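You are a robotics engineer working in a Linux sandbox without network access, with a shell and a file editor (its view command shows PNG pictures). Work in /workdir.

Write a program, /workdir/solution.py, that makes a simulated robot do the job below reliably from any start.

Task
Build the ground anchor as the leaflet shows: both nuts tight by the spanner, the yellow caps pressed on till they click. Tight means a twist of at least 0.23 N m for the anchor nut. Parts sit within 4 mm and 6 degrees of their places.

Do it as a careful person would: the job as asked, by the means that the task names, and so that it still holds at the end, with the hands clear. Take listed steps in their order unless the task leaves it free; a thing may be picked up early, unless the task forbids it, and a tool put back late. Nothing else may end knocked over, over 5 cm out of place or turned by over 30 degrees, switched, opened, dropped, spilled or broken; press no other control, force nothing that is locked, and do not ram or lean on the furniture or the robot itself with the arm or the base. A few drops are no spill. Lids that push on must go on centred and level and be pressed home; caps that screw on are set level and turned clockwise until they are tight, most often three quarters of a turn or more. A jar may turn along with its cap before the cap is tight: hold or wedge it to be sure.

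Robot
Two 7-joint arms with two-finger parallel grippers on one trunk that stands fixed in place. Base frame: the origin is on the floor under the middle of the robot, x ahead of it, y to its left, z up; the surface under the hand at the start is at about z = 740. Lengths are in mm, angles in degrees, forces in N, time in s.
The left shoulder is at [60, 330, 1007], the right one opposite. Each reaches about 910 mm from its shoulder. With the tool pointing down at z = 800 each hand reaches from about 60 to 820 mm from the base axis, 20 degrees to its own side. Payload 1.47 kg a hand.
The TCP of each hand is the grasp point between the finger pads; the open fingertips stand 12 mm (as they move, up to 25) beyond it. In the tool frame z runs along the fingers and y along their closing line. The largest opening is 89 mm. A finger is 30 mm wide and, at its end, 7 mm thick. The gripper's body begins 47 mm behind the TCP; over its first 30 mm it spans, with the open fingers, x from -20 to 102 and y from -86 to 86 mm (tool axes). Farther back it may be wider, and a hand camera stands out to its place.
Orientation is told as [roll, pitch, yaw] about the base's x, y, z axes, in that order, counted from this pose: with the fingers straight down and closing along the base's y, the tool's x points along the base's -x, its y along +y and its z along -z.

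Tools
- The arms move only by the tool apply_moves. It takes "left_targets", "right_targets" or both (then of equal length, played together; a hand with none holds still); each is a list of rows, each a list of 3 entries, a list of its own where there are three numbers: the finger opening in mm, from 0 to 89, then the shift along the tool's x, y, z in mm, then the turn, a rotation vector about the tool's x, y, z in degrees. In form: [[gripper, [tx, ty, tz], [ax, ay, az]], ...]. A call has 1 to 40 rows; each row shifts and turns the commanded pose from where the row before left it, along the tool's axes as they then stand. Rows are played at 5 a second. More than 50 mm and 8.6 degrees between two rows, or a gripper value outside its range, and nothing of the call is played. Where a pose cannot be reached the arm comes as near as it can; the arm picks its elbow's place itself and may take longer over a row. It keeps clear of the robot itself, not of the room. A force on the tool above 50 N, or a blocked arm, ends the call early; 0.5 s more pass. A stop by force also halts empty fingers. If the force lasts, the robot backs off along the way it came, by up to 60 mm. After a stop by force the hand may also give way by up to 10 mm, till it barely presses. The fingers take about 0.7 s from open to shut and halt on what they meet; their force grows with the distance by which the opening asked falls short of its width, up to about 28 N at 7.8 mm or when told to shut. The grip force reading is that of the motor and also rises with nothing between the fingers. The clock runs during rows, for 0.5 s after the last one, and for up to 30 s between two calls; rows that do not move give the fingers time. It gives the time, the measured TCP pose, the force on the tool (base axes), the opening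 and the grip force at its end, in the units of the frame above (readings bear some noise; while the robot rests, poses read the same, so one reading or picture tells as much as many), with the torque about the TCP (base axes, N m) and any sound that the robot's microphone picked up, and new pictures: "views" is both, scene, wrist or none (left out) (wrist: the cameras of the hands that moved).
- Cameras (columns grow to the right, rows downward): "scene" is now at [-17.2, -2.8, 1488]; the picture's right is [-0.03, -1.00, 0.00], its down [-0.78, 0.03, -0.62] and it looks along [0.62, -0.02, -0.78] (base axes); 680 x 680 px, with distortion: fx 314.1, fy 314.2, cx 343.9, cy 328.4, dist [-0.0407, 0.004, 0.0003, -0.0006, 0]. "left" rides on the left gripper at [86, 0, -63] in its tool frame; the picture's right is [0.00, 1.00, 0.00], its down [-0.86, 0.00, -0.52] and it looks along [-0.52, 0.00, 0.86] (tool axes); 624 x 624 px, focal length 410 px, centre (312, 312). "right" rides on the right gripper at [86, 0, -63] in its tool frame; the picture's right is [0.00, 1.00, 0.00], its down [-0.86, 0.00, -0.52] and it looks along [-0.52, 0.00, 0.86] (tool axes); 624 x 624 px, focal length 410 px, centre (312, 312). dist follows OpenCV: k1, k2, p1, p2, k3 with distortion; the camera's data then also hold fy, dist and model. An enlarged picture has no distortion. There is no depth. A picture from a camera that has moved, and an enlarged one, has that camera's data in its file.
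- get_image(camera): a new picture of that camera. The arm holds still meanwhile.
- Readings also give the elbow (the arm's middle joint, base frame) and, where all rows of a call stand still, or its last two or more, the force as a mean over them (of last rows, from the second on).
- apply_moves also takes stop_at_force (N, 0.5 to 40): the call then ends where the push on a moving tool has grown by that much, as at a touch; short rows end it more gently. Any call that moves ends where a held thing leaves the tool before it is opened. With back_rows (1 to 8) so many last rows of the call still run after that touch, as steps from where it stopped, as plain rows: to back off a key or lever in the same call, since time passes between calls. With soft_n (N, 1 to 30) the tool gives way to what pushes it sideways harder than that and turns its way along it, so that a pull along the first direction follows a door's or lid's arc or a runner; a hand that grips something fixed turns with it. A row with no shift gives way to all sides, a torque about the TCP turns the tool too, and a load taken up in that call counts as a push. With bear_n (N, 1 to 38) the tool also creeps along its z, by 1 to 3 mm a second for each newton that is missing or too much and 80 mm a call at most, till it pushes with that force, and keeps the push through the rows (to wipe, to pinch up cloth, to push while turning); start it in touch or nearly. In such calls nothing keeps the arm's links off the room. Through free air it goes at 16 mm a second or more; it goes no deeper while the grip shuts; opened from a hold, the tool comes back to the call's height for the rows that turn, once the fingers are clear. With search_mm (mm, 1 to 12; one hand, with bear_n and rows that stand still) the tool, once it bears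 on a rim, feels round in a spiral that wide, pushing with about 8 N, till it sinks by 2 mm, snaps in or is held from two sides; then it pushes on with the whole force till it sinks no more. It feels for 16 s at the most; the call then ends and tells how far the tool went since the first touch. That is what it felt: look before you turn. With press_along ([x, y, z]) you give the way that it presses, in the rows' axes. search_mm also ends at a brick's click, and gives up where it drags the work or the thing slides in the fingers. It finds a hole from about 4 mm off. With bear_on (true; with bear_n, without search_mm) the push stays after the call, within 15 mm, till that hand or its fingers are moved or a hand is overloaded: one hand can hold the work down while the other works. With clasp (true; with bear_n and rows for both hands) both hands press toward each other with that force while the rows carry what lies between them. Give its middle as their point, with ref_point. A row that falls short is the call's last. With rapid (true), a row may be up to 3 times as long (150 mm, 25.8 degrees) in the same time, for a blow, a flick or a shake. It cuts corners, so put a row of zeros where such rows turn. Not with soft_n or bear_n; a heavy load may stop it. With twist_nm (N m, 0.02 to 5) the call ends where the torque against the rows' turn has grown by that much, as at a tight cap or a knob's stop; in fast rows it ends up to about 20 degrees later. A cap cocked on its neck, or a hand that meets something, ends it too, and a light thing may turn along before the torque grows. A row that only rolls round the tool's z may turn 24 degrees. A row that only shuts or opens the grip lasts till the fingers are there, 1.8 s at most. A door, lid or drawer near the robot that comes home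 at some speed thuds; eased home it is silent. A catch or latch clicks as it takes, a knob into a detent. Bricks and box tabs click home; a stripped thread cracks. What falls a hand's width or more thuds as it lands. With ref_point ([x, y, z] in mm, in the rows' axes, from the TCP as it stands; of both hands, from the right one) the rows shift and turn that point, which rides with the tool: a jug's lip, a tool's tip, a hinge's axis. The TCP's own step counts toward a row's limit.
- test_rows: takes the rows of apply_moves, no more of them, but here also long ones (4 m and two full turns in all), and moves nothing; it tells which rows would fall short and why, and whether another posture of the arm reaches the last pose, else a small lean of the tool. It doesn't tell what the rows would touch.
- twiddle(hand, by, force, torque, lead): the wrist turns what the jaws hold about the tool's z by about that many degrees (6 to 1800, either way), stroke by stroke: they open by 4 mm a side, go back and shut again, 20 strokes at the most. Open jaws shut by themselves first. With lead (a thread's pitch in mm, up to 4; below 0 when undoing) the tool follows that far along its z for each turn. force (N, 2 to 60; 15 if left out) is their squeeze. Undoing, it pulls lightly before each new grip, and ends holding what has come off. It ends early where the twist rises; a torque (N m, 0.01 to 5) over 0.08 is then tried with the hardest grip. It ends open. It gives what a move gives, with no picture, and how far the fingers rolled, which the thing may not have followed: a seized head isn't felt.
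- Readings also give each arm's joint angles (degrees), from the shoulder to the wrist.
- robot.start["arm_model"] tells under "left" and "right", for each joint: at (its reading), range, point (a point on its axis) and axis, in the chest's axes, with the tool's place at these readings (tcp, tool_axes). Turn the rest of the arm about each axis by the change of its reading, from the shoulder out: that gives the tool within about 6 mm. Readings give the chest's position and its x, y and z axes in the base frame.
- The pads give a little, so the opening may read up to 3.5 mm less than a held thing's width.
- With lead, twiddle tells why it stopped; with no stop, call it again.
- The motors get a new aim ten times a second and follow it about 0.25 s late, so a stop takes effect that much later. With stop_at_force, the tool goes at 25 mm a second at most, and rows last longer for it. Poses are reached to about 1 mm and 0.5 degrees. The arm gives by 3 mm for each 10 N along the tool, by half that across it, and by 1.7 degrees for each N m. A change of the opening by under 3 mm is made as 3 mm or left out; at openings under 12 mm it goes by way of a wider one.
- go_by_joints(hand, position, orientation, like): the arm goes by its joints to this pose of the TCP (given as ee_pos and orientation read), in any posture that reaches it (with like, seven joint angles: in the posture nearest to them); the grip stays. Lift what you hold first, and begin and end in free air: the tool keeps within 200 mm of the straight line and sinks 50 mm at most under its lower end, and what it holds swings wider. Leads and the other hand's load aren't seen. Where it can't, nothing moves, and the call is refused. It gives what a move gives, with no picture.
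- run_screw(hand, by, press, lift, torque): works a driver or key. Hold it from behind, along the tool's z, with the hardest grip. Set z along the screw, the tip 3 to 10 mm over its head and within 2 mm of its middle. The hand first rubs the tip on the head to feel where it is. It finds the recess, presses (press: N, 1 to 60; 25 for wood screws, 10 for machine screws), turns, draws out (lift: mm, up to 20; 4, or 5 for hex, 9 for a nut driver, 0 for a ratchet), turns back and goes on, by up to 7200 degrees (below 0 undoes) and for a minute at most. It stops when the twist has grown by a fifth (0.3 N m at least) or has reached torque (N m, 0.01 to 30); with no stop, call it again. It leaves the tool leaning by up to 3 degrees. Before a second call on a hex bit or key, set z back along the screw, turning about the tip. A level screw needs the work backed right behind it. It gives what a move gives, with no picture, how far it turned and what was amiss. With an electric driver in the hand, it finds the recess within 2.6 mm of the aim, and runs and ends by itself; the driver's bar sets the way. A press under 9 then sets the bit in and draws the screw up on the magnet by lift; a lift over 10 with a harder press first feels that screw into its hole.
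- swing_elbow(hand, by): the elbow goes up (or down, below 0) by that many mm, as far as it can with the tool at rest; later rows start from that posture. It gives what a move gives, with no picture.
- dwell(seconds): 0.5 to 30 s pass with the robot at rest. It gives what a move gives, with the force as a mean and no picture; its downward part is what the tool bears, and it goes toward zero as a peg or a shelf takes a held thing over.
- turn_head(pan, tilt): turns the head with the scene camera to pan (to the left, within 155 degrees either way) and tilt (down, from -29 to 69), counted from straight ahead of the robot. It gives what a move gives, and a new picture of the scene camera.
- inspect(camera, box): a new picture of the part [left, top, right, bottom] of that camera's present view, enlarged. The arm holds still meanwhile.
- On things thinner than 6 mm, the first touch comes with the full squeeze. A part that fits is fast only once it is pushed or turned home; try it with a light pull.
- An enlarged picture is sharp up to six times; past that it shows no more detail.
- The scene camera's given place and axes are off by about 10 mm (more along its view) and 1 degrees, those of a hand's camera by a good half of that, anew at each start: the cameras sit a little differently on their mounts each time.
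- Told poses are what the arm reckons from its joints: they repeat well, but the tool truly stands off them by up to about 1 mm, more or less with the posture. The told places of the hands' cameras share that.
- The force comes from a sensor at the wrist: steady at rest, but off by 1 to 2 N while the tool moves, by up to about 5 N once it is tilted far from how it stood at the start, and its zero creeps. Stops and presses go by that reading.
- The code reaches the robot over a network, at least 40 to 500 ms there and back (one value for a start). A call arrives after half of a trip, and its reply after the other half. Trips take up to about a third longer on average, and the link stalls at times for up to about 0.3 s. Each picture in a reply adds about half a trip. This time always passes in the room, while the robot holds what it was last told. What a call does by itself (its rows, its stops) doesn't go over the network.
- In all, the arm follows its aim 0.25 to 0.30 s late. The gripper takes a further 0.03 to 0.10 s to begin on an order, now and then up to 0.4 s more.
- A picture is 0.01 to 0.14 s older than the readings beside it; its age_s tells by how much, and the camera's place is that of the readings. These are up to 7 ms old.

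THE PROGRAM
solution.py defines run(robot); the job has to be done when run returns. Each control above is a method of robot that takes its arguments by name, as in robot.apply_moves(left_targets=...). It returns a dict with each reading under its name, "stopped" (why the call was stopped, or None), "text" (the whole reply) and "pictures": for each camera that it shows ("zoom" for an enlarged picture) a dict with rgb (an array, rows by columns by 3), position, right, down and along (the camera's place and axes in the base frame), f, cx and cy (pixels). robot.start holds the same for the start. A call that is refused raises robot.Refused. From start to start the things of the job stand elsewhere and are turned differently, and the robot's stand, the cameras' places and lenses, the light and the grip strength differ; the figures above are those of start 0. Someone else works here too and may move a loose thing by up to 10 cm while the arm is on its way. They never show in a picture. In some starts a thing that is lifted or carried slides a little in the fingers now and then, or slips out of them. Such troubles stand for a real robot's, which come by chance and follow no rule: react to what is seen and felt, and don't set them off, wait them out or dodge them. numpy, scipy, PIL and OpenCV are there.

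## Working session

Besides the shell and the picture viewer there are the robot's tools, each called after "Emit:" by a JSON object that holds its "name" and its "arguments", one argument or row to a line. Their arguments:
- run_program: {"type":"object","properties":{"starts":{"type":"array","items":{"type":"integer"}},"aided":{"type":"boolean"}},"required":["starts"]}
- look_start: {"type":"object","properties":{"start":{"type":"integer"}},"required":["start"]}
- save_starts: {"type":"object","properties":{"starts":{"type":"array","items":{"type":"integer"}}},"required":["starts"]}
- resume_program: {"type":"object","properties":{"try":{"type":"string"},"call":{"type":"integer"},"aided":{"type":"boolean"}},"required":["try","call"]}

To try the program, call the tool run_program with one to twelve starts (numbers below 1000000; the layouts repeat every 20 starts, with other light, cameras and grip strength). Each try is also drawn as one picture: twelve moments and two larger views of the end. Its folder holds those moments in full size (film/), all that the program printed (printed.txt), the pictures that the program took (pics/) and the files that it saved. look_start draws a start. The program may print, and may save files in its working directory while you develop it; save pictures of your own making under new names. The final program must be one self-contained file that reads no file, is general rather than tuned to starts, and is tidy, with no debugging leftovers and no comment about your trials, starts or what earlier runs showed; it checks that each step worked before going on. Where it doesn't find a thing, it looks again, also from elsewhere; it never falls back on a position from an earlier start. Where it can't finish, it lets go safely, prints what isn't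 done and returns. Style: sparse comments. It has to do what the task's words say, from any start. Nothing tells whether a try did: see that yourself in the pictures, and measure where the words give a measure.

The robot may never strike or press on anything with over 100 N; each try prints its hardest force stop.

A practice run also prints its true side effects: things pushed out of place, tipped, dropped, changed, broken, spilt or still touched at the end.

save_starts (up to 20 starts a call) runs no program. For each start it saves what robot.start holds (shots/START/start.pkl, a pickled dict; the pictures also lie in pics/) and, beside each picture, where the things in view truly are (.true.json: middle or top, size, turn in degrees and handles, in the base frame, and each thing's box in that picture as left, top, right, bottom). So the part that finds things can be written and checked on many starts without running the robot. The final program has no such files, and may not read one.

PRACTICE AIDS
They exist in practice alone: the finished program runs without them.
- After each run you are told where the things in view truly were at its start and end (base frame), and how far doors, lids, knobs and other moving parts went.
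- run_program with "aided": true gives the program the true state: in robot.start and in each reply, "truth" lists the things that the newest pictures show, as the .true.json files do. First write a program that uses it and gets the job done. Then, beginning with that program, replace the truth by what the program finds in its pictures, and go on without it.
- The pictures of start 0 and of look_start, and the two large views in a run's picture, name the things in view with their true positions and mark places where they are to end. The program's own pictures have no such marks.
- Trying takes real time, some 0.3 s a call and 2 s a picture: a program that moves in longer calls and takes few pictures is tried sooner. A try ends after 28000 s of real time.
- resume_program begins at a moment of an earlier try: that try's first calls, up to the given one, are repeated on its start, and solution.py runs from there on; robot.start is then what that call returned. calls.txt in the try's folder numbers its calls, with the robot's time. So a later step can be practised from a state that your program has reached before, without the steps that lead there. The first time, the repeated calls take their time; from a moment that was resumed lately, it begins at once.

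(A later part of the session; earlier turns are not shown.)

Emit:
{"name": "run_program", "arguments": {
  "starts": [3,10]
}}

```text
start 3: the program ran to its end; ended at 745 s after 295 calls; force stops 0; side effects: none; picture: runs/015_start3/film.png
truly, at the start (base frame, mm): anchor ring middle [462.0, 196.0, 763.0], turned 131.0 degrees; ring clamp middle [325.0, 150.0, 758.0], turned -16.0 degrees; thick washer middle [480.0, -195.0, 760.0], turned -90.0 degrees; thick washer middle [480.0, -265.0, 760.0], turned -90.0 degrees; anchor nut middle [410.0, -195.0, 761.0], turned -90.0 degrees; nut cap middle [369.0, -199.0, 759.0], turned -105.0 degrees; anchor nut middle [410.0, -265.0, 761.0], turned -90.0 degrees; nut cap middle [340.0, -265.0, 759.0], turned -90.0 degrees; anchor slab middle [412.0, -30.0, 789.0], turned -90.0 degrees; ground anchor board middle [390.0, -30.0, 752.0], turned -90.0 degrees; anchor leaflet middle [705.0, 62.0, 873.0], turned -82.0 degrees; fitting spanner middle [280.0, -61.0, 764.0], turned -90.0 degrees
truly, at the end (base frame, mm): anchor ring middle [395.0, -30.0, 799.0], turned -90.0 degrees; ring clamp middle [436.0, -30.0, 805.0], turned -90.0 degrees; thick washer middle [446.0, -8.0, 813.0], turned -167.0 degrees; thick washer middle [445.0, -52.0, 813.0], turned 179.0 degrees; anchor nut middle [445.0, -8.0, 819.0], turned -102.0 degrees; nut cap middle [445.0, -8.0, 824.0], turned -44.0 degrees; anchor nut middle [445.0, -52.0, 819.0], turned -165.0 degrees; nut cap middle [445.0, -52.0, 824.0], turned -15.0 degrees; fitting spanner middle [281.0, -61.0, 764.0], turned -91.0 degrees
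[-0.2 -0.2 -89.7] F[0.0 0.0 0.1] T[0.0 -0.01 0.0] w25.3/24.0
    v82 cap [444.80 -51.07 846.88 | -0.0 -0.0 y75.3] sup 0.97 col True tool [0.23 0.12 -15.52 | 0.1 0.1 y165.1]
  GOAL [445.31 -50.93 847.56 | -0.1 0.1 y-90.0]
  #276 t714.0 r apply p[445.4 -49.9 848.7] o[-0.2 -0.1 -89.8] F[0.0 1.1 1.0] T[-0.02 -0.02 0.01] w25.3/23.2 stopped in row 11 (right hand): touch
  #277 t715.3 r apply p[445.7 -49.8 848.6] o[0.0 0.0 -89.8] F[-1.2 0.6 8.7] T[-0.09 0.04 0.01] w25.3/24.7
  #278 t717.8 r apply p[445.5 -49.9 848.7] o[0.0 0.0 -89.8] F[-0.1 0.4 0.1] T[-0.05 -0.02 0.01] w33.6/0.1
  #279 t719.2 r apply p[445.1 -51.1 873.6] o[0.0 0.0 -89.8] F[0.1 0.3 0.1] T[-0.05 0.0 0.0] w33.6/0.1
  #280 t720.3 r apply p[445.2 -50.9 869.5] o[-0.1 0.0 -90.3] F[-0.1 0.4 0.0] T[-0.05 -0.03 0.01] w0.0/23.0
  #281 t721.7 r apply p[445.3 -50.9 869.7] o[0.0 0.0 -90.3] F[-0.1 0.3 0.3] T[-0.05 -0.02 0.01] w0.0/22.8
  #282 t724.5 r apply p[445.9 -50.7 858.1] o[0.0 0.0 -90.3] F[-0.1 0.4 0.7] T[-0.06 0.01 0.01] w0.0/22.1 stopped in row 10 (right hand): touch
  #283 t725.8 r apply p[446.0 -50.5 858.1] o[0.0 0.1 -90.3] F[0.0 0.4 2.4] T[-0.04 0.0 0.01] w0.0/22.0
  #284 t727.0 r apply p[445.9 -50.3 858.0] o[0.1 0.1 -90.3] F[0.1 -0.3 5.6] T[-0.07 0.01 0.01] w0.0/21.4
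  #285 t728.3 r apply p[446.1 -50.4 858.0] o[0.0 0.1 -90.2] F[-1.7 0.1 8.1] T[-0.08 0.06 0.01] w0.0/21.9
  #286 t729.5 r apply p[446.1 -50.4 857.9] o[0.2 0.2 -90.3] F[-1.9 -0.5 11.1] T[-0.1 0.04 0.01] w0.0/22.0
  #287 t730.8 r apply p[446.2 -50.3 857.8] o[0.2 0.2 -90.3] F[-2.3 -1.0 12.8] T[-0.12 0.09 0.0] w0.0/21.7
  #288 t732.0 r apply p[446.1 -50.2 857.7] o[0.3 0.2 -90.3] F[-2.6 -1.7 16.3] T[-0.17 0.05 0.0] w0.0/22.1
  #289 t733.2 r apply p[446.2 -49.9 857.8] o[0.3 0.2 -90.3] F[-2.9 -2.3 17.7] T[-0.16 0.07 0.01] w0.0/21.9
  #290 t734.5 r apply p[445.5 -50.4 856.8] o[0.3 0.3 -90.3] F[-3.8 -1.8 18.8] T[-0.15 0.15 0.0] w0.0/22.2 heard: snap
  #291 t735.9 r apply p[443.9 -51.8 875.7] o[0.0 0.0 -90.3] F[0.0 0.4 0.2] T[-0.05 0.0 0.01] w0.0/22.6
  #292 t739.6 r apply p[437.8 -52.2 899.7] o[0.3 -0.1 -179.8] F[0.1 0.4 0.0] T[-0.05 0.01 0.0] w60.0/0.0
    v83 cap [447.18 -51.44 833.02 | 0.1 -0.0 y0.0] sup 0.97 col True tool [-9.39 -1.00 -66.68 | -0.3 0.0 y179.8]
  SEE cap [1.78 -0.23 0.97 | 0.1 -0.0 y-0.0]
  #294 t740.9 l apply p[330.3 383.2 1023.0] o[0.0 -0.3 120.0] F[0.0 -0.5 -0.1] T[0.07 0.01 0.0] w22.3/0.1
  #295 t744.9 r apply p[330.3 -417.4 1023.2] o[-0.1 0.1 -120.0] F[0.0 0.3 0.4] T[-0.04 0.0 0.01] w60.0/0.0
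END left [] real 844 cpu 24

start 10: the program ran to its end; ended at 635 s after 307 calls; force stops 0; side effects: none; picture: runs/015_start10/film.png
truly, at the start (base frame, mm): anchor ring middle [453.0, 196.0, 763.0], turned -83.0 degrees; ring clamp middle [353.0, 156.0, 758.0], turned 178.0 degrees; thick washer middle [480.0, -145.0, 760.0], turned -90.0 degrees; thick washer middle [480.0, -215.0, 760.0], turned -90.0 degrees; anchor nut middle [410.0, -145.0, 761.0], turned -90.0 degrees; nut cap middle [331.0, -167.0, 759.0], turned 32.0 degrees; anchor nut middle [410.0, -215.0, 761.0], turned -90.0 degrees; nut cap middle [340.0, -215.0, 759.0], turned -90.0 degrees; anchor slab middle [412.0, 20.0, 789.0], turned -90.0 degrees; ground anchor board middle [390.0, 20.0, 752.0], turned -90.0 degrees; anchor leaflet middle [706.0, 72.0, 873.0], turned -89.0 degrees; fitting spanner middle [280.0, -11.0, 764.0], turned -90.0 degrees
truly, at the end (base frame, mm): anchor ring middle [394.0, 20.0, 799.0], turned -90.0 degrees; ring clamp middle [436.0, 20.0, 805.0], turned -90.0 degrees; thick washer middle [445.0, 42.0, 813.0], turned -158.0 degrees; thick washer middle [447.0, -2.0, 824.0], turned -177.0 degrees; anchor nut middle [410.0, -145.0, 761.0], turned -90.0 degrees; nut cap middle [331.0, -167.0, 759.0], turned 32.0 degrees; anchor nut middle [410.0, -215.0, 761.0], turned -90.0 degrees; nut cap middle [340.0, -215.0, 759.0], turned -90.0 degrees
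1 col True
  #295 t609.1 r apply p[410.2 -217.2 805.1] o[0.0 0.0 -164.9] F[0.1 0.7 -0.2] T[-0.13 0.04 0.01] w36.0/0.1
    v131 washer [410.89 -215.48 760.10 | 0.3 0.2 y-0.0] sup 0.19 col True tool [-1.14 -1.54 -45.00 | -0.4 -0.1 y164.9]
    v131 washer [403.05 -211.76 758.79 | 0.1 -0.0 y0.0] sup 0.13 col True tool [5.45 -7.18 -46.31 | -0.2 0.1 y164.9]
  #297 t613.7 r apply p[406.6 -183.9 992.6] o[-0.1 21.8 -89.7] F[0.2 0.7 -0.4] T[-0.08 0.06 0.0] w88.8/0.0
    v132 washer [410.40 -215.74 761.74 | 0.1 -0.0 y-0.0] sup 0.43 col True
    v132 washer [409.87 -145.33 760.49 | 0.0 -0.0 y0.0] sup 0.43 col True
  #299 t618.6 r apply p[410.3 -144.9 805.5] o[0.0 0.1 -149.9] F[0.3 0.6 -0.3] T[-0.11 0.05 0.0] w35.6/0.2
    v133 washer [408.05 -142.28 759.51 | -0.1 -0.0 y0.0] sup 0.17 col True tool [0.72 -3.41 -45.99 | 0.1 -0.2 y149.8]
    v133 washer [409.32 -147.89 759.36 | -0.1 -0.3 y0.0] sup 0.19 col True tool [2.45 2.07 -46.14 | 0.2 0.1 y149.8]
  #301 t622.8 r apply p[406.3 -184.2 992.7] o[0.2 21.9 -89.9] F[0.0 0.4 -0.5] T[-0.03 0.04 0.0] w88.8/0.0
    v134 washer [409.72 -145.27 760.39 | 0.0 0.0 y0.0] sup 0.43 col True
    v134 washer [410.08 -216.10 761.52 | 0.0 -0.0 y0.0] sup 0.44 col True
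    v134 washer [482.02 -146.96 760.34 | 0.0 0.1 y0.0] sup 0.42 col True
  #303 t627.0 r apply p[482.0 -146.9 805.6] o[0.0 0.2 -90.0] F[-0.1 0.3 -0.5] T[-0.07 0.01 -0.01] w35.6/0.1
    v135 washer [476.62 -140.50 759.08 | -0.0 0.0 y-0.0] sup 0.12 col True tool [-6.31 -5.34 -46.54 | 0.0 -0.1 y90.0]
    v135 washer [477.44 -146.99 758.79 | 0.1 -0.2 y0.0] sup 0.10 col True tool [0.18 -4.53 -46.82 | 0.2 -0.0 y90.0]
the right washer put on: no washer could be picked up
  #305 t629.1 r apply p[482.0 -147.1 835.7] o[0.0 0.2 -90.0] F[-0.1 0.5 -0.4] T[-0.09 0.01 -0.01] w35.6/0.1
  #306 t630.4 l apply p[329.3 412.3 1023.4] o[-0.1 -0.2 119.9] F[-0.5 0.1 0.2] T[-0.01 -0.07 0.0] w84.4/0.1
  #307 t634.4 r apply p[330.9 -386.3 1024.3] o[0.1 -0.3 -120.0] F[0.1 0.7 -0.2] T[-0.12 0.04 -0.01] w35.6/0.1
not done: the right washer put on
not done: the left nut run down
not done: the right nut run down
not done: the left nut tightened
not done: the right nut tightened
not done: the spanner put back
not done: the left cap pressed on
not done: the right cap pressed on
END left ['the right washer put on', 'the left nut run down', 'the right nut run down', 'the left nut tightened', 'the right nut tightened', 'the spanner put back', 'the left cap pressed on', 'the right cap pressed on'] real 448 cpu 33
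```

```bash
cd /workdir; wc -l dev/*.py; cat dev/build.sh dev/mk.sh dev/last.sh; cat dev/p1_geometry.py dev/p2_vision.py
```

```text
   49 dev/base.py
   84 dev/dv.py
  106 dev/hook.py
   13 dev/mont.py
  140 dev/p1_geometry.py
  290 dev/p2_vision.py
  145 dev/p3_arm.py
  325 dev/p4_job.py
  290 dev/p5_steps.py
   10 dev/t1.py
   56 dev/t2.py
 1508 total
#!/bin/bash
# build.sh [extra files...]  -> solution.py
cd /workdir; cat dev/p1_geometry.py dev/p2_vision.py dev/p3_arm.py dev/p4_job.py dev/p5_steps.py "$@" > solution.py; python3 -c "import ast;ast.parse(open('/workdir/solution.py').read())"
#!/bin/bash
# mk.sh [statefile|-] [test.py] -> solution.py with hook, STATE and test
cd /workdir
if [ -n "$1" ] && [ "$1" != "-" ]; then echo "STATE = $(cat $1)" > /tmp/state.py; grep -o "'call': [0-9]*" $1; else echo "" > /tmp/state.py; fi
dev/build.sh dev/hook.py /tmp/state.py $2
#!/bin/bash
cd /workdir; d=$(ls -d runs/* | tail -${1:-1} | head -1); echo $d; cut -c1-${2:-190} $d/printed.txt
"""Builds the ground anchor: ring, clamp, washers, nuts tightened by the spanner, caps.

Lengths are in mm, angles in degrees, forces in N, twists in N m.
"""
import re
from functools import partial

import cv2
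import numpy as np
from scipy.optimize import least_squares
from scipy.spatial.transform import Rotation

UP = np.array([0.0, 0.0, 1.0])
DOWN = np.diag([-1.0, 1.0, -1.0])
TABLE_Z = 740.0
SHOULDER = (60.0, 330.0)
OPEN = 89.0

# The anchor's frame lies in the middle of the plate's four rivet heads, x toward the studs.
RIVETS = np.array([[a * 49.0, b * 53.0, 0.0] for a in (-1, 1) for b in (-1, 1)])
STUDS = (np.array([34.0, 22.0, 0.0]), np.array([34.0, -22.0, 0.0]))
GROOVE_X = 14.0
SLAB_BOX = (-76.0, 79.0, -95.0, 95.0)
BOARD_BOX = (-171.0, 129.0, -320.0, 320.0)
TABLE, BOARD, SLAB, PLATE = -52.7, -41.7, -6.7, -0.7
CLAMP_TOP, WASHER_TOP, NUT_TOP, STUD_TOP, CAP_TOP = 19.3, 22.3, 30.3, 33.3, 39.0
BLOCKS = [(BOARD_BOX, BOARD), (SLAB_BOX, SLAB), ((-58, 58, -62, 62), PLATE), ((21, 47.5, -38, 38), 5.3),
          ((1.5, 7.5, -30, 30), 5.3), ((29, 39, 17, 27), STUD_TOP), ((29, 39, -27, -17), STUD_TOP)]
PITCH = 1.5
FINGER_TWIST, TIGHT_TWIST = 0.06, 0.45


class Trouble(Exception):
    """A step did not work out."""


# ---------------------------------------------------------------- geometry

def turn(vector):
    return Rotation.from_rotvec(np.asarray(vector, float), degrees=True).as_matrix()


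def spin(angle):
    return turn([0.0, 0.0, angle])


def vector_of(matrix):
    return Rotation.from_matrix(matrix).as_rotvec(degrees=True)


def wrap(angle, period=360.0):
    return (angle + period / 2) % period - period / 2


def norm(v):
    return float(np.linalg.norm(v))


def unit(v):
    return v / np.maximum(np.linalg.norm(v, axis=-1, keepdims=True), 1e-9)


def lean_and_yaw(matrix):
    """Splits a rotation into a turn about the vertical and the lean that follows it."""
    axis = np.cross(UP, matrix[:, 2])
    lean = unit(axis) * np.degrees(np.arctan2(norm(axis), matrix[2, 2]))
    flat = turn(-lean) @ matrix
    return lean, float(np.degrees(np.arctan2(flat[1, 0], flat[0, 0])))


class Pose:
    def __init__(self, p=(0, 0, 0), R=np.eye(3)):
        self.p, self.R = np.array(p, float), np.array(R, float)

    def __matmul__(self, other):
        return Pose(self(other.p), self.R @ other.R)

    def __call__(self, points):
        return np.asarray(points, float) @ self.R.T + self.p

    def inv(self):
        return Pose(-self.R.T @ self.p, self.R.T)

    def shifted(self, by):
        return Pose(self.p + by, self.R)

    def raised(self, by):
        return self.shifted(by * UP)

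    def turned(self, vector, about):
        R = turn(vector)
        return Pose(about + R @ (self.p - about), R @ self.R)

    @property
    def yaw(self):
        return lean_and_yaw(self.R)[1]

    @property
    def tilt(self):
        return norm(lean_and_yaw(self.R)[0])


def hand_axes(yaw, lean=(0, 0, 0)):
    return turn(lean) @ spin(yaw) @ DOWN


def hand_yaw(pose):
    return lean_and_yaw(pose.R @ DOWN)[1]


def tip_reach(opening):
    """How far the fingertips stand beyond the TCP."""
    return np.sqrt(55.0 ** 2 - (opening / 2 - 9.5) ** 2) - 29.7


def line(a, b, z=0.0, n=10, trim=0.1):
    a, b = np.array([*a, z], float), np.array([*b, z], float)
    return np.hstack([a + np.linspace(trim, 1 - trim, n)[:, None] * (b - a), np.tile(unit(b - a), (n, 1))])


def arc(centre, rx, ry=None, start=0, end=360, z=0.0, n=24):
    ry = ry or rx
    t = np.radians(start + (np.arange(n) + 0.5) / n * (end - start))
    points = np.stack([centre[0] + rx * np.cos(t), centre[1] + ry * np.sin(t), np.full(n, z)], 1)
    return np.hstack([points, unit(np.stack([-rx * np.sin(t), ry * np.cos(t), 0 * t], 1))])


def chain(corners, z=0.0, n=10, trim=0.1):
    return np.vstack([line(a, b, z, n, trim) for a, b in zip(corners, corners[1:])])


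def box(x0, x1, y0, y1, z=0.0, n=10):
    return chain([(x0, y0), (x1, y0), (x1, y1), (x0, y1), (x0, y0)], z, n)


def inside(points, limits, margin=0.0):
    x, y = points[..., 0], points[..., 1]
    return (x > limits[0] - margin) & (x < limits[1] + margin) & (y > limits[2] - margin) & (y < limits[3] + margin)


# ---------------------------------------------------------------- pictures

CAMERA_TILT = np.radians(31.14)
CAMERA_MOUNT = Pose([86.0, 0.0, -63.0], np.array([
    [0.0, -np.cos(CAMERA_TILT), -np.sin(CAMERA_TILT)],
    [1.0, 0.0, 0.0],
    [0.0, -np.sin(CAMERA_TILT), np.cos(CAMERA_TILT)]]))


def told_camera(picture):
    axes = np.stack([picture["right"], picture["down"], picture["along"]], 1)
    return Pose(picture["position"], Rotation.from_matrix(axes).as_matrix())


class View:
    """A picture with the place of its camera."""

    def __init__(self, picture, camera, tool=None, opening=None, gains=1.0):
        self.image = picture["rgb"].astype(np.float32) * np.float32(gains)
        self.camera, self.tool, self.opening = camera, tool, opening
        self.f = np.array([picture["f"], picture.get("fy", picture["f"])])
        self.centre = np.array([picture["cx"], picture["cy"]]) - 0.5
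        self.dist = picture.get("dist")

    def pixels(self, points, camera=None):
        q = (camera or self.camera).inv()(points)
        u = q[..., :2] / np.maximum(q[..., 2:], 1.0)
        if self.dist is not None:
            r2 = np.minimum((u ** 2).sum(-1, keepdims=True), 4.0)
            u = u * (1 + self.dist[0] * r2 + self.dist[1] * r2 ** 2)
        return self.centre + self.f * u

    def scale(self, point):
        return self.f[0] / max(self.camera.inv()(point)[2], 1.0)

    def shows(self, points):
        """Which points lie in the picture and are not hidden by the hand's own fingers."""
        u = self.pixels(points)
        seen = (u > 2).all(-1) & (u < np.array(self.image.shape[1::-1]) - 3).all(-1)
        if self.tool is not None:
            q, eye = self.tool.inv()(points), self.tool.inv()(self.camera.p)
            tip, half = tip_reach(self.opening), self.opening / 2
            for x in (15.5, 5.0, -5.0, -15.5):
                t = (x - eye[0]) / np.minimum(q[..., 0] - eye[0], -1e-6)
                y, z = np.abs(eye[1] + t * (q[..., 1] - eye[1])), eye[2] + t * (q[..., 2] - eye[2])
                thickness = 8.0 + 7.0 * (z < tip - 9) + 2.0 * np.maximum(tip - 36 - z, 0)
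                seen &= ~((t < 1) & (z < tip + 0.5) & (y > half) & (y < half + thickness))
        return seen

    def colours(self, points, image=None):
        u = self.pixels(points).astype(np.float32)
        flat = u.reshape(-1, u.shape[-2], 2)
        image = self.image if image is None else image
        values = cv2.remap(image, flat[..., 0], flat[..., 1], cv2.INTER_LINEAR, borderMode=cv2.BORDER_REPLICATE)
        return values.reshape(u.shape[:-1] + image.shape[2:])


def blueness(rgb):
    return (rgb[..., 2] - rgb[..., 0]) / (rgb.sum(-1) + 20)


def redness(rgb):
    return (rgb[..., 0] - rgb[..., 1] - np.abs(rgb[..., 1] - rgb[..., 2])) / (rgb.sum(-1) + 20)


def yellowness(rgb):
    return (rgb[..., 1] - rgb[..., 2] - np.abs(rgb[..., 0] - rgb[..., 1])) / (rgb.sum(-1) + 20)


def tones(rgb):
    return 16 * np.sqrt(rgb + 4)


def red_tones(rgb):
    return 150 * np.clip(redness(rgb), -0.05, 0.4)[..., None]


class Shape:
    """The edges of a thing (points with their directions) in its own frame, and its colour."""

    def __init__(self, name, edges, patches, colour, period=360, blur=0.5, feature=tones, tube=0.0):
        self.name, self.edges, self.colour = name, edges, colour
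        self.patches = np.array([[x, y, 0.0] for x, y in patches])
        self.period, self.blur, self.feature, self.tube = period, blur, feature, tube
        self.radius = np.linalg.norm(edges[:, :2], axis=1).max() + tube

    def outline(self, pose, eye):
        points, along = pose(self.edges[:, :3]), self.edges[:, 3:] @ pose.R.T
        if not self.tube:
            return points, along
        side = self.tube * unit(np.cross(along, points - eye))
        return np.vstack([points + side, points - side]), np.vstack([along, along])

    def coloured(self, view, pose):
        points = pose(self.patches)
        points = points[view.shows(points)]
        return len(points) > 0 and bool(self.colour(np.median(view.colours(points), axis=0)))


def edge_field(view, shape, centre, half, mm):
    """Edge directions (as doubled angles) on a level plane around centre."""
    steps = [np.arange(-n, n + 1) * mm for n in np.ceil(np.asarray(half) / mm).astype(int)]
    x, y = np.meshgrid(centre[0] + steps[0], centre[1] + steps[1], indexing="ij")
    points = np.stack([x, y, np.full_like(x, centre[2])], -1)
    smooth = cv2.GaussianBlur(view.image, (0, 0), max(0.5, 0.4 * mm * view.scale(centre)))
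    image = cv2.GaussianBlur(shape.feature(view.colours(points, smooth)).astype(np.float32), (0, 0), 0.7)
    gx, gy = np.gradient(np.atleast_3d(image), axis=(0, 1))
    field = ((gx + 1j * gy) ** 2).mean(-1)
    strength = np.sqrt(np.abs(field)) + 1e-6
    seen = view.shows(points)
    floor = max(1.2, 2.5 * np.median(strength[seen])) if seen.any() else 1.0
    return field / (strength * (strength + floor)) * seen, points


def match(view, shape, centre, reach, yaws=None, count=1):
    """The best level poses of a shape within reach of centre, as (score, pose)."""
    mm = shape.blur
    centre = np.asarray(centre, float)
    n = int(shape.radius / mm) + 5
    field, points = edge_field(view, shape, centre, np.broadcast_to(reach, 2) + n * mm, mm)
    real, imag = np.float32(field.real), np.float32(field.imag)
    step = min(10.0, np.degrees(2 * mm / shape.radius))
    if not shape.period:
        yaws = [0.0]
    elif yaws is None or yaws[1] - yaws[0] >= shape.period:
        yaws = np.arange(0, shape.period, step)
    else:
        yaws = np.linspace(*yaws, int(np.ceil((yaws[1] - yaws[0]) / step)) // 2 * 2 + 1)
    best, best_yaw = None, None
    for yaw in yaws:
        edge, along = shape.outline(Pose(R=spin(yaw)), view.camera.p - centre)
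        kernel = np.zeros((2 * n + 1, 2 * n + 1), complex)
        cell = np.round(edge[:, :2] / mm).astype(int) + n
        np.add.at(kernel, (cell[:, 0], cell[:, 1]), -(along[:, 0] + 1j * along[:, 1]) ** 2 / len(edge))
        score = sum(cv2.matchTemplate(a, cv2.GaussianBlur(np.float32(b), (0, 0), 0.7), cv2.TM_CCORR)
                    for a, b in ((real, kernel.real), (imag, kernel.imag)))
        if best is None:
            best, best_yaw = score, np.full(score.shape, yaw)
        best_yaw[score > best] = yaw
        best = np.maximum(best, score)
    found = []
    for _ in range(count):
        i, j = np.unravel_index(best.argmax(), best.shape)
        if best[i, j] < 0:
            break
        found.append((float(best[i, j]), Pose(points[i + n, j + n], spin(best_yaw[i, j]))))
        gap = int(0.4 * shape.radius / mm)
        best[max(i - gap, 0):i + gap + 1, max(j - gap, 0):j + gap + 1] = -1
    return found


def nearest_edges(view, image, points, along, span):
    """Looks across each outline point for an edge; gives its pixel, the normal and a weight."""
    u = view.pixels(points)
    tangent = unit(view.pixels(points + 0.05 * along) - u)
    normal = tangent[:, ::-1] * [1, -1]
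    s = np.arange(-np.ceil(span) - 1, np.ceil(span) + 1.1, 0.5)
    profile = 0
    for offset in (-3, -1.5, 0, 1.5, 3):
        at = np.float32(u[:, None] + s[None, :, None] * normal[:, None] + offset * tangent[:, None])
        profile = profile + cv2.remap(image, at[..., 0], at[..., 1], cv2.INTER_LINEAR,
                                      borderMode=cv2.BORDER_REPLICATE) / 5
    profile = np.atleast_3d(profile)
    slope = np.sqrt(((profile[:, 2:] - profile[:, :-2]) ** 2).mean(-1))
    s = s[2:-2]
    before, here, after = slope[:, :-2], slope[:, 1:-1], slope[:, 2:]
    peaks = np.sqrt(here) * ((here >= before) & (here > after)) * np.exp(-(s / span) ** 2)
    row, k = np.arange(len(u)), peaks.argmax(1)
    a, b, c = before[row, k], here[row, k], after[row, k]
    shift = s[k] + np.clip(0.25 * (a - c) / np.minimum(a - 2 * b + c, -1e-6), -0.5, 0.5)
    weight = np.clip((b - 0.7) / 2.0, 0, 1) * (peaks[row, k] > 0)
    return u + shift[:, None] * normal, normal, weight


def refine(views, shape, start, leeway, prior=None):
    """Fits a shape's pose to the edges in the views; gives the pose and the share of edges that agree.

    leeway: the expected error of the prior pose (sideways, in height, in tilt).
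    """
    prior = prior or start
    sigma = np.array([leeway[0], leeway[0], leeway[1], leeway[2], leeway[2], 30.0 if shape.period else 1e-3])
    images = [cv2.GaussianBlur(shape.feature(v.image).astype(np.float32), (0, 0), 1.0) for v in views]

    def posed(x):
        return Pose(prior.p + x[:3], turn(x[3:]) @ prior.R)

    x = np.r_[start.p - prior.p, vector_of(start.R @ prior.R.T)]
    support = 0.0
    for width in np.array([3.0, 2.0, 1.2, 0.7, 0.5, 0.5]) * shape.blur:
        seen = []
        for view, image in zip(views, images):
            points, along = shape.outline(posed(x), view.camera.p)
            shown = view.shows(points)
            if shown.sum() < 0.25 * len(points):
                continue
            scale = view.scale(posed(x).p)
            span = max(width * scale, 2.0)
            seen.append((view, shown, scale, span, *nearest_edges(view, image, points[shown], along[shown], span)))
        if not seen:
            return start, 0.0

        def misses(x):
            return np.concatenate([
                ((view.pixels(shape.outline(posed(x), view.camera.p)[0][shown]) - u) * normal).sum(1) / scale
                for view, shown, scale, _, u, normal, _ in seen])

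        weight = np.concatenate([s[6] for s in seen])
        spread = np.concatenate([np.full(len(s[6]), s[3] / s[2] / 3) for s in seen])
        for _ in range(4):
            r = misses(x)
            J = np.stack([(misses(x + 0.01 * e) - r) / 0.01 for e in np.eye(6)], 1)
            w = weight / (1 + (r / spread) ** 2) / spread ** 2 * 16 * len(seen) / len(r)
            x = x - np.linalg.solve(J.T @ (w[:, None] * J) + np.diag(sigma ** -2), J.T @ (w * r) + x / sigma ** 2)
        support = float(np.mean(weight * (np.abs(misses(x)) < 1.5 * spread)))
    return posed(x), support


def ring_of(radius, n=8):
    return arc((0, 0), radius, n=n)[:, :2]


def is_metal(rgb):
    return abs(blueness(rgb)) < 0.13


HEXAGON = [17 / np.sqrt(3) * np.array([np.cos(a), np.sin(a)]) for a in np.radians(np.arange(0, 361, 60))]
JAW_ANGLE = -15.0
JAW_EDGES = np.vstack([line((1, 8.7), (12.5, 8.7), trim=0), line((1, -8.7), (12, -8.7), trim=0),
                       arc((0, 0), 8.7, start=90, end=270, n=16)])
JAW_EDGES = np.hstack([JAW_EDGES[:, :3] @ spin(JAW_ANGLE).T, JAW_EDGES[:, 3:] @ spin(JAW_ANGLE).T])
HEAD_EDGES = np.vstack([
    JAW_EDGES,
    chain([(-17, -10.5), (-14.1, -12.5), (-9, -15.3), (-5.2, -16.6), (-0.5, -16.8), (1.8, -16.5), (6, -15.2),
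           (8.7, -13.8)], n=2, trim=0.25),
    chain([(13.4, 9.7), (12.1, 11.4), (9.4, 14), (6.2, 16.1), (3.8, 17.1), (0.8, 17.8), (-3, 18), (-6.9, 17.4),
           (-9.8, 16.3), (-15, 13.7), (-19.2, 11.4)], n=2, trim=0.25)])
SHANK_Y, SHANK_HOLD = 2.0, -70.0
SPANNER_EDGES = np.vstack([
    HEAD_EDGES, line((-48, 8.9), (-102, 8.5), -1.5, n=20), line((-48, -4.9), (-102, -4.4), -1.5, n=20),
    chain([(-134.4, 13), (-141, 16.9), (-146, 17.8), (-151, 16.9), (-155.7, 14.6)], -1.0, n=3, trim=0.2),
    chain([(-159, -4.6), (-155, -8.9), (-149, -11.6), (-143.7, -11.6), (-138.3, -9.5), (-132.3, -6.2)],
          -1.0, n=3, trim=0.2)])

RIVET = Shape("rivet", arc((0, 0), 4.45, n=40), [(0, 0)], is_metal, period=0, blur=0.3)
RIVET_SET = Shape("plate", np.vstack([arc(r, 4.45, n=20) for r in RIVETS]), RIVETS[:, :2], is_metal, blur=0.8)
STUD_PAIR = Shape("studs", np.vstack([arc((0, y), r, z=z, n=28) for y in (-22, 22) for r, z in ((4, 0), (5, -1))]),
                  [(0, -22), (0, 22)], is_metal, period=180, blur=0.25)
BOW = arc((-22, 0), 42, 46, 90, 270, n=36)
RING_SHAPE = Shape("ring", np.vstack([
    line((0, -34), (0, 34), n=18, trim=0.03), arc((-12, 34), 12, start=0, end=90, n=4),
    line((-12, 46), (-22, 46), n=2, trim=0.25), BOW, line((-22, -46), (-12, -46), n=2, trim=0.25),
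    arc((-12, -34), 12, start=270, end=360, n=4)]),
    [*BOW[::4, :2], (0, -25), (0, 0), (0, 25)], lambda rgb: redness(rgb) > 0.07,
    blur=1.5, feature=red_tones, tube=5.9)
CLAMP_SHAPE = Shape("clamp", np.vstack([box(-33, 14, -38, 38, n=16), arc((0, 22), 5.5, n=20), arc((0, -22), 5.5, n=20)]),
              [(x, y) for x in (-25, -12) for y in (-28, 0, 28)] + [(5, 0)],
              lambda rgb: rgb.max() < 110 and is_metal(rgb), blur=0.7)
WASHER_SHAPE = Shape("washer", np.vstack([arc((0, 0), 12.9, n=56), arc((0, 0), 5.3, n=24)]), ring_of(9),
               is_metal, period=0, blur=0.4)
NUT_SHAPE = Shape("nut", np.vstack([chain(HEXAGON, n=8, trim=0.15), arc((0, 0), 5.3, n=24)]), ring_of(7),
            lambda rgb: blueness(rgb) < -0.08 or rgb.max() > 235, period=60, blur=0.35)
CAP_SHAPE = Shape("cap", arc((0, 0), 11.3, n=64), ring_of(7), lambda rgb: yellowness(rgb) > 0.12 and blueness(rgb) < -0.2,
            period=0, blur=0.5)
SPANNER_SHAPE = Shape("spanner", SPANNER_EDGES, [(x, SHANK_Y) for x in (-15, -30, -55, -70, -85, -100, -135)],
                is_metal, blur=1.2)
HEAD_SHAPE = Shape("spanner", HEAD_EDGES, [(-14, 0), (-14, 6), (-3, 13), (-3, -12)], is_metal, blur=0.4)


def find_slab(view, centre, reach, mm=3.0):
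    """The pose of the grey block on the blue board, or None."""
    x, y = np.meshgrid(*[c + np.arange(-r, r, mm) for c, r in zip(centre, reach)], indexing="ij")
    points = np.stack([x, y, np.full_like(x, centre[2])], -1)
    seen = view.shows(points)
    rgb = view.colours(points, cv2.GaussianBlur(view.image, (0, 0), 1.0))
    shade = np.where(seen & (rgb.sum(-1) > 90), blueness(rgb), -1.0)
    level = np.sort(shade.ravel())[-int(12000 / mm ** 2)]
    blue, grey = np.float32(shade > level - 0.09), np.float32(np.abs(shade - level + 0.2) < 0.1)
    i, j = np.mgrid[-135:135.1:mm, -135:135.1:mm]
    best = 1.35, None
    for yaw in range(-30, 31, 5):
        local = np.stack([i, j, 0 * i], -1) @ spin(yaw)
        block = np.float32(inside(local, SLAB_BOX, -4))
        around = np.float32(inside(local, SLAB_BOX, 22) & ~inside(local, SLAB_BOX, 4))
        score = sum(cv2.filter2D(a, -1, k / k.sum(), borderType=cv2.BORDER_CONSTANT)
                    for a, k in ((grey, block), (blue, around)))
        if score.max() > best[0]:
            best = score.max(), Pose(points[np.unravel_index(score.argmax(), score.shape)], spin(yaw))
    return best[1]
```

```bash
cd /workdir; cat dev/p3_arm.py dev/hook.py
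```

```text
# ---------------------------------------------------------------- arms

class Arm:
    """One arm with its camera. aim is the commanded pose, pose the measured one."""

    def __init__(self, robot, side):
        self.robot, self.side = robot, side
        self.sign = 1 if side == "left" else -1
        self.reply, self.lens = robot.start, robot.start["pictures"][side]
        self.aim, self.grip = self.pose, OPEN
        self.mount, self.gains = CAMERA_MOUNT, 1.0
        self.anchor = None
        self.part, self.held, self.origin = None, None, None
        self.clicks = 0

    def reading(self, name):
        return np.array(self.reply[f"{self.side}_{name}"], float)

    @property
    def pose(self):
        angles = Rotation.from_euler("xyz", self.reading("orientation"), degrees=True)
        return Pose(self.reading("ee_pos"), angles.as_matrix() @ DOWN)

    @property
    def width(self):
        return float(self.reading("gripper_width"))

    def call(self, control, **arguments):
        try:
            self.reply = getattr(self.robot, control)(**arguments)
        except self.robot.Refused as refusal:
            raise Trouble(f"{control} was refused: {refusal}") from refusal
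        self.clicks += bool(re.search(r"heard:.*(snap|click)", self.reply["text"]))
        return self.reply

    def bearing(self, point):
        return np.degrees(np.arctan2(point[1] - self.sign * SHOULDER[1], point[0] - SHOULDER[0]))

    def roll(self, pose):
        """About how far the wrist is rolled from the middle of its range in that pose."""
        return wrap(hand_yaw(pose) - self.bearing(pose.p) - 180)

    @staticmethod
    def route(start, goal, step, swing=None):
        (lean0, yaw0), (lean1, yaw1) = lean_and_yaw(start.R @ DOWN), lean_and_yaw(goal.R @ DOWN)
        swing = wrap(yaw1 - yaw0) if swing is None else swing
        n = int(np.ceil(max(norm(goal.p - start.p) / step, np.hypot(swing, norm(lean1 - lean0)) / 7.7, 1)))
        return [Pose(start.p + t * (goal.p - start.p), hand_axes(yaw0 + t * swing, lean0 + t * (lean1 - lean0)))
                for t in np.arange(1, n + 1) / n]

    def play(self, poses, grip=None, **options):
        """Goes through the poses; tells whether it got to the last one without a stop."""
        if grip is not None:
            self.grip = float(np.clip(grip, 0, OPEN))
        for first in range(0, len(poses), 40):
            path = [self.aim] + poses[first:first + 40]
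            steps = [a.inv() @ b for a, b in zip(path, path[1:])]
            rows = [[self.grip, s.p.tolist(), vector_of(s.R).tolist()] for s in steps]
            self.call("apply_moves", **{f"{self.side}_targets": rows}, **options)
            if self.reply["stopped"]:
                self.aim = self.nearest_on(path)
                self.follow(0.0)
                return False
            self.aim = path[-1]
            if not self.follow(0.4 if max(norm(s.p) for s in steps) > 1.9 else 0.0):
                return False
        return True

    def follow(self, share):
        """Draws the reckoned aim toward the measured pose; tells whether the two roughly agreed."""
        miss, twist = self.pose.p - self.aim.p, vector_of(self.pose.R @ self.aim.R.T)
        if norm(miss) > (1.3 if share else 5.0) or norm(twist) > 2.5:
            share = 1.0
        self.aim = Pose(self.aim.p + share * miss, turn(share * twist) @ self.aim.R)
        return norm(miss) < 6 and norm(twist) < 3

    def nearest_on(self, path):
        here, best = self.pose, None
        for a, b in zip(path, path[1:]):
            for t in np.linspace(0, 1, 41):
                q = Pose(a.p + t * (b.p - a.p), turn(t * vector_of(b.R @ a.R.T)) @ a.R)
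                gap = norm(q.p - here.p) + 0.3 * norm(vector_of(q.R @ here.R.T))
                if best is None or gap < best[0]:
                    best = gap, q
        return best[1]

    def move(self, *goals, step=30.0, grip=None, rest=1, **options):
        poses = [self.aim]
        for goal in goals:
            poses += self.route(poses[-1], goal, step)
        return self.play(poses[1:] + poses[-1:] * rest, grip, **options)

    def travel(self, goal, height, grip=None):
        """Goes to the goal with the TCP no lower than height on the way, and the wrist turning the way it can."""
        swing = wrap(hand_yaw(goal) - hand_yaw(self.aim))
        if norm(goal.p[:2] - self.aim.p[:2]) < 12 and abs(swing) < 12:
            return self.move(goal, grip=grip)
        rolled = self.sign * self.reading("joint angles")[6]
        wanted = self.roll(goal) - rolled + self.bearing(goal.p) - self.bearing(self.aim.p)
        swing += 360 * round((wanted - swing) / 360)
        up, over = (pose.raised(max(0.0, height - pose.p[2])) for pose in (self.aim, goal))
        return self.play(self.route(self.aim, up, 30) + self.route(up, over, 30, swing)
                         + self.route(over, goal, 30) + [goal], grip)

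    def rise(self, by):
        return self.move(self.aim.raised(by), step=8, rest=0)

    def feel(self, goal, force, step=1.5):
        """Moves slowly toward the goal till the push grows by force; tells whether it got there."""
        return self.move(goal, step=step, rest=0, stop_at_force=force)

    def bear(self, force, rows=3, **options):
        """Pushes along the fingers with that force."""
        self.call("apply_moves", **{f"{self.side}_targets": [[self.grip, [0, 0, 0], [0, 0, 0]]] * rows},
                  bear_n=force, **options)
        self.aim = self.pose

    def twiddle(self, by, **options):
        self.call("twiddle", hand=self.side, by=by, **options)
        self.aim, self.grip = self.pose, self.width
        return bool(self.reply["stopped"])

        self.play([self.aim] * 4, opening)

    def view_pose(self, point, distance, yaw, pitch=0.0, roll=0.0):
        """The tool pose that shows the point in the middle of the picture."""
        axes = hand_axes(yaw, spin(yaw) @ [roll, pitch, 0])
        return Pose(np.asarray(point) - axes @ self.mount([0, 0, distance]), axes)

    def look(self, point=None, radius=None):
        """A picture from the hand's camera, enlarged around the point if one is given."""
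        if point is None:
            picture = self.robot.get_image(camera=self.side)["pictures"][self.side]
        else:
            whole = View(self.lens, self.pose @ self.mount)
            size = whole.image.shape[0]
            half = int(np.clip(1.12 * radius * whole.scale(point), size / 12, size / 2))
            u = np.clip(np.round(whole.pixels(point)), half, size - half).astype(int).tolist()
            frame = [u[0] - half, u[1] - half, u[0] + half, u[1] + half]
            picture = self.robot.inspect(camera=self.side, box=frame)["pictures"]["zoom"]
        tool = Pose(self.pose.p, told_camera(picture).R @ CAMERA_MOUNT.R.T)
        return View(picture, tool @ self.mount, tool, self.width, self.gains)




# ---- dev hook
import pickle as _pk, time as _time, traceback as _tb
np.set_printoptions(precision=2, suppress=True, linewidth=220)
_S = dict(n=0, calls=0, verbose=True, save=True, job=None)
_call = Arm.call
def _c(self, control, **a):
    r = _call(self, control, **a); _S['calls'] += 1
    extra = [k for k in r['text'].split('\n') if not k.startswith(('left_', 'right_', 'time_s', 'chest', 'head')) and 'joints allow' not in k and k.strip()]
    extra = [e.replace("the force on the tool changed by as much as was asked; the commanded pose now lies on the row's line, as far along as the tool got", 'touch') for e in extra]
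    if control not in ('inspect', 'get_image') and (_S['verbose'] or extra):
        s = self.side
        print(f"  #{_S['calls']} t{r['time_s']} {s[0]} {control[:5]} p{r[s+'_ee_pos']} o{r[s+'_orientation']} F{r[s+'_force']} T{r[s+'_ft_torque']} w{r[s+'_gripper_width']}/{r[s+'_grasp_force']}".replace(', ', ' '), *extra)
    return r
Arm.call = _c
_look = Arm.look
def _l(self, point=None, radius=None):
    v = _look(self, point, radius); _S['calls'] += 1; _S['n'] += 1; v.n = _S['n']
    if _S['save']:
        cv2.imwrite(f"v{v.n:03d}.png", np.clip(v.image / np.float32(self.gains), 0, 255).round().astype(np.uint8)[:, :, ::-1])
        an = self.anchor
        _pk.dump(dict(cam=(v.camera.p, v.camera.R), tool=(v.tool.p, v.tool.R), opening=v.opening, f=v.f, centre=v.centre, gains=self.gains, side=self.side, anchor=None if an is None else (an.p, an.R), point=point), open(f"v{v.n:03d}.pkl", 'wb'))
    return v
Arm.look = _l
def ps(p, ref=None):
    if p is None: return 'None'
    if ref is not None: p = ref.inv() @ p
    l, y = lean_and_yaw(p.R if p.R[2, 2] > 0 else p.R @ DOWN)
    return '[%.2f %.2f %.2f | %.1f %.1f y%.1f]' % (*p.p, l[0], l[1], y)
_refine = refine
def refine(views, shape, start, leeway, prior=None):
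    pose, sup = _refine(views, shape, start, leeway, prior)
    if shape.name not in ('rivet',):
        v = views[0]; n = getattr(v, 'n', 0)
        print(f"    v{n} {shape.name} {ps(pose)} sup {sup:.2f} col {shape.coloured(v, pose)}" + (f" tool {ps(Pose(R=DOWN) @ v.tool.inv() @ pose)}" if v.tool is not None and norm(v.tool.p - pose.p) < 110 else ''))
        if _S['save']:
            im = getattr(v, 'ov', None)
            if im is None: im = v.ov = np.ascontiguousarray(np.clip(255 * (v.image / 255) ** .7, 0, 255).astype(np.uint8))
            P = shape.outline(pose, v.camera.p)[0]
            for u in v.pixels(P[v.shows(P)]): cv2.circle(im, tuple(np.round(u * 8).astype(int).tolist()), 9, (0, 255, 0) if sup > .5 else (255, 0, 255), -1, cv2.LINE_AA, 3)
            cv2.putText(im, f'v{n}', (5, 22), 0, .8, (255, 255, 0), 2)
            cv2.imwrite(f"o{n:03d}.jpg", im[:, :, ::-1])
    return pose, sup
_cal = Bench.calibrate
def _k(self, arm):
    vb = _S['verbose']; _S['verbose'] = False
    _cal(self, arm); _S['verbose'] = vb
    d = CAMERA_MOUNT.inv() @ arm.mount
    print('CAL', arm.side, d.p, vector_of(d.R), ps(arm.anchor), arm.gains, 'call', _S['calls'])
Bench.calibrate = _k
def _P(p): return None if p is None else (p.p.tolist(), p.R.tolist())
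def _U(p): return None if p is None else Pose(*p)
_PARTS = {p.name: p for p in (RING, CLAMP, WASHER, NUT, CAP, SPANNER)}
def dump(job, name):
    st = {}
    for a in (job.left, job.right):
        st[a.side] = dict(mount=_P(a.mount), gains=np.array(a.gains).tolist(), anchor=_P(a.anchor), aim=_P(a.aim), grip=a.grip, part=a.part and a.part.name, held=_P(a.held), origin=_P(a.origin))
    st.update(rough=_P(job.rough), left_steps=len(job.steps), fitted=[(p.name, _P(q)) for p, q in job.fitted], call=_S['calls'])
    open(name + '.state', 'w').write(repr(st))
def restore(job, st):
    for a in (job.left, job.right):
        s = st[a.side]; a.mount = _U(s['mount']); a.gains = np.array(s['gains']); a.anchor = _U(s['anchor']); a.aim = _U(s['aim']); a.grip = s['grip']
        a.part = _PARTS.get(s['part']); a.held = _U(s['held']); a.origin = _U(s['origin'])
    job.rough = _U(st['rough']); job.steps = job.steps[len(job.steps) - st['left_steps']:]
    for n, q in st['fitted']: job.built(_PARTS[n], _U(q))
class _Proxy:
    def __init__(s, robot):
        s._r = robot; s.Refused = robot.Refused
        s.start = dict(robot.dwell(seconds=0.5)); s.start['pictures'] = {c: robot.get_image(camera=c)['pictures'][c] for c in ('left', 'right')}
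    def __getattr__(s, k): return getattr(s._r, k)
def resumed(robot, st):
    j = Job(_Proxy(robot)); restore(j, st); _S['calls'] = st['call'] + 3; _S['job'] = j
    return j
_use = Bench.use
_T0 = _time.time()
def _u(self, arm):
    _use(self, arm); n = 11 - len(self.steps); _S['job'] = self
    k = _S.setdefault('tries', {}).setdefault(n, 0); _S['tries'][n] += 1
    print(f'STEP {n}.{k} {self.steps[0][0]} call {_S["calls"]} t {arm.reply["time_s"]} real {_time.time() - _T0:.0f} cpu {_time.process_time():.0f}'); dump(self, f's{n}_{k}')
Bench.use = _u
_sight = Job.sight
def _si(self, arm, shape, place, view):
    old = arm.anchor; p = _sight(self, arm, shape, place, view)
    print('  SIGHT', shape.name, p and ps(Pose(arm.anchor(place.p), arm.anchor.R), old @ Pose(place.p))); return p
Job.sight = _si
_see = Bench.see
def _se(self, arm, part, place, *a, **k):
    p = _see(self, arm, part, place, *a, **k); print('  SEE', part.name, ps(p, arm.anchor @ place)); return p
Bench.see = _se
_ih = Bench.in_hand
def _i(self, arm, view=None):
    r = _ih(self, arm, view)
    if r > 0.6: print('  SLID %.2f' % r, ps(Pose(R=DOWN) @ arm.held))
    return r
Bench.in_hand = _i
_br = Job.bring
def _b(self, arm, place, hover):
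    g = _br(self, arm, place, hover); print('  GOAL', ps(g)); return g
Job.bring = _b
_run = run
def run(robot):
    if 'STATE' not in globals(): _run(robot)
    else:
        j = resumed(robot, STATE); j.build(); [j.park(a) for a in (j.left, j.right)]
    print('END left', [s[0] for s in _S['job'].steps], 'real %.0f cpu %.0f' % (_time.time() - _T0, _time.process_time()))
```

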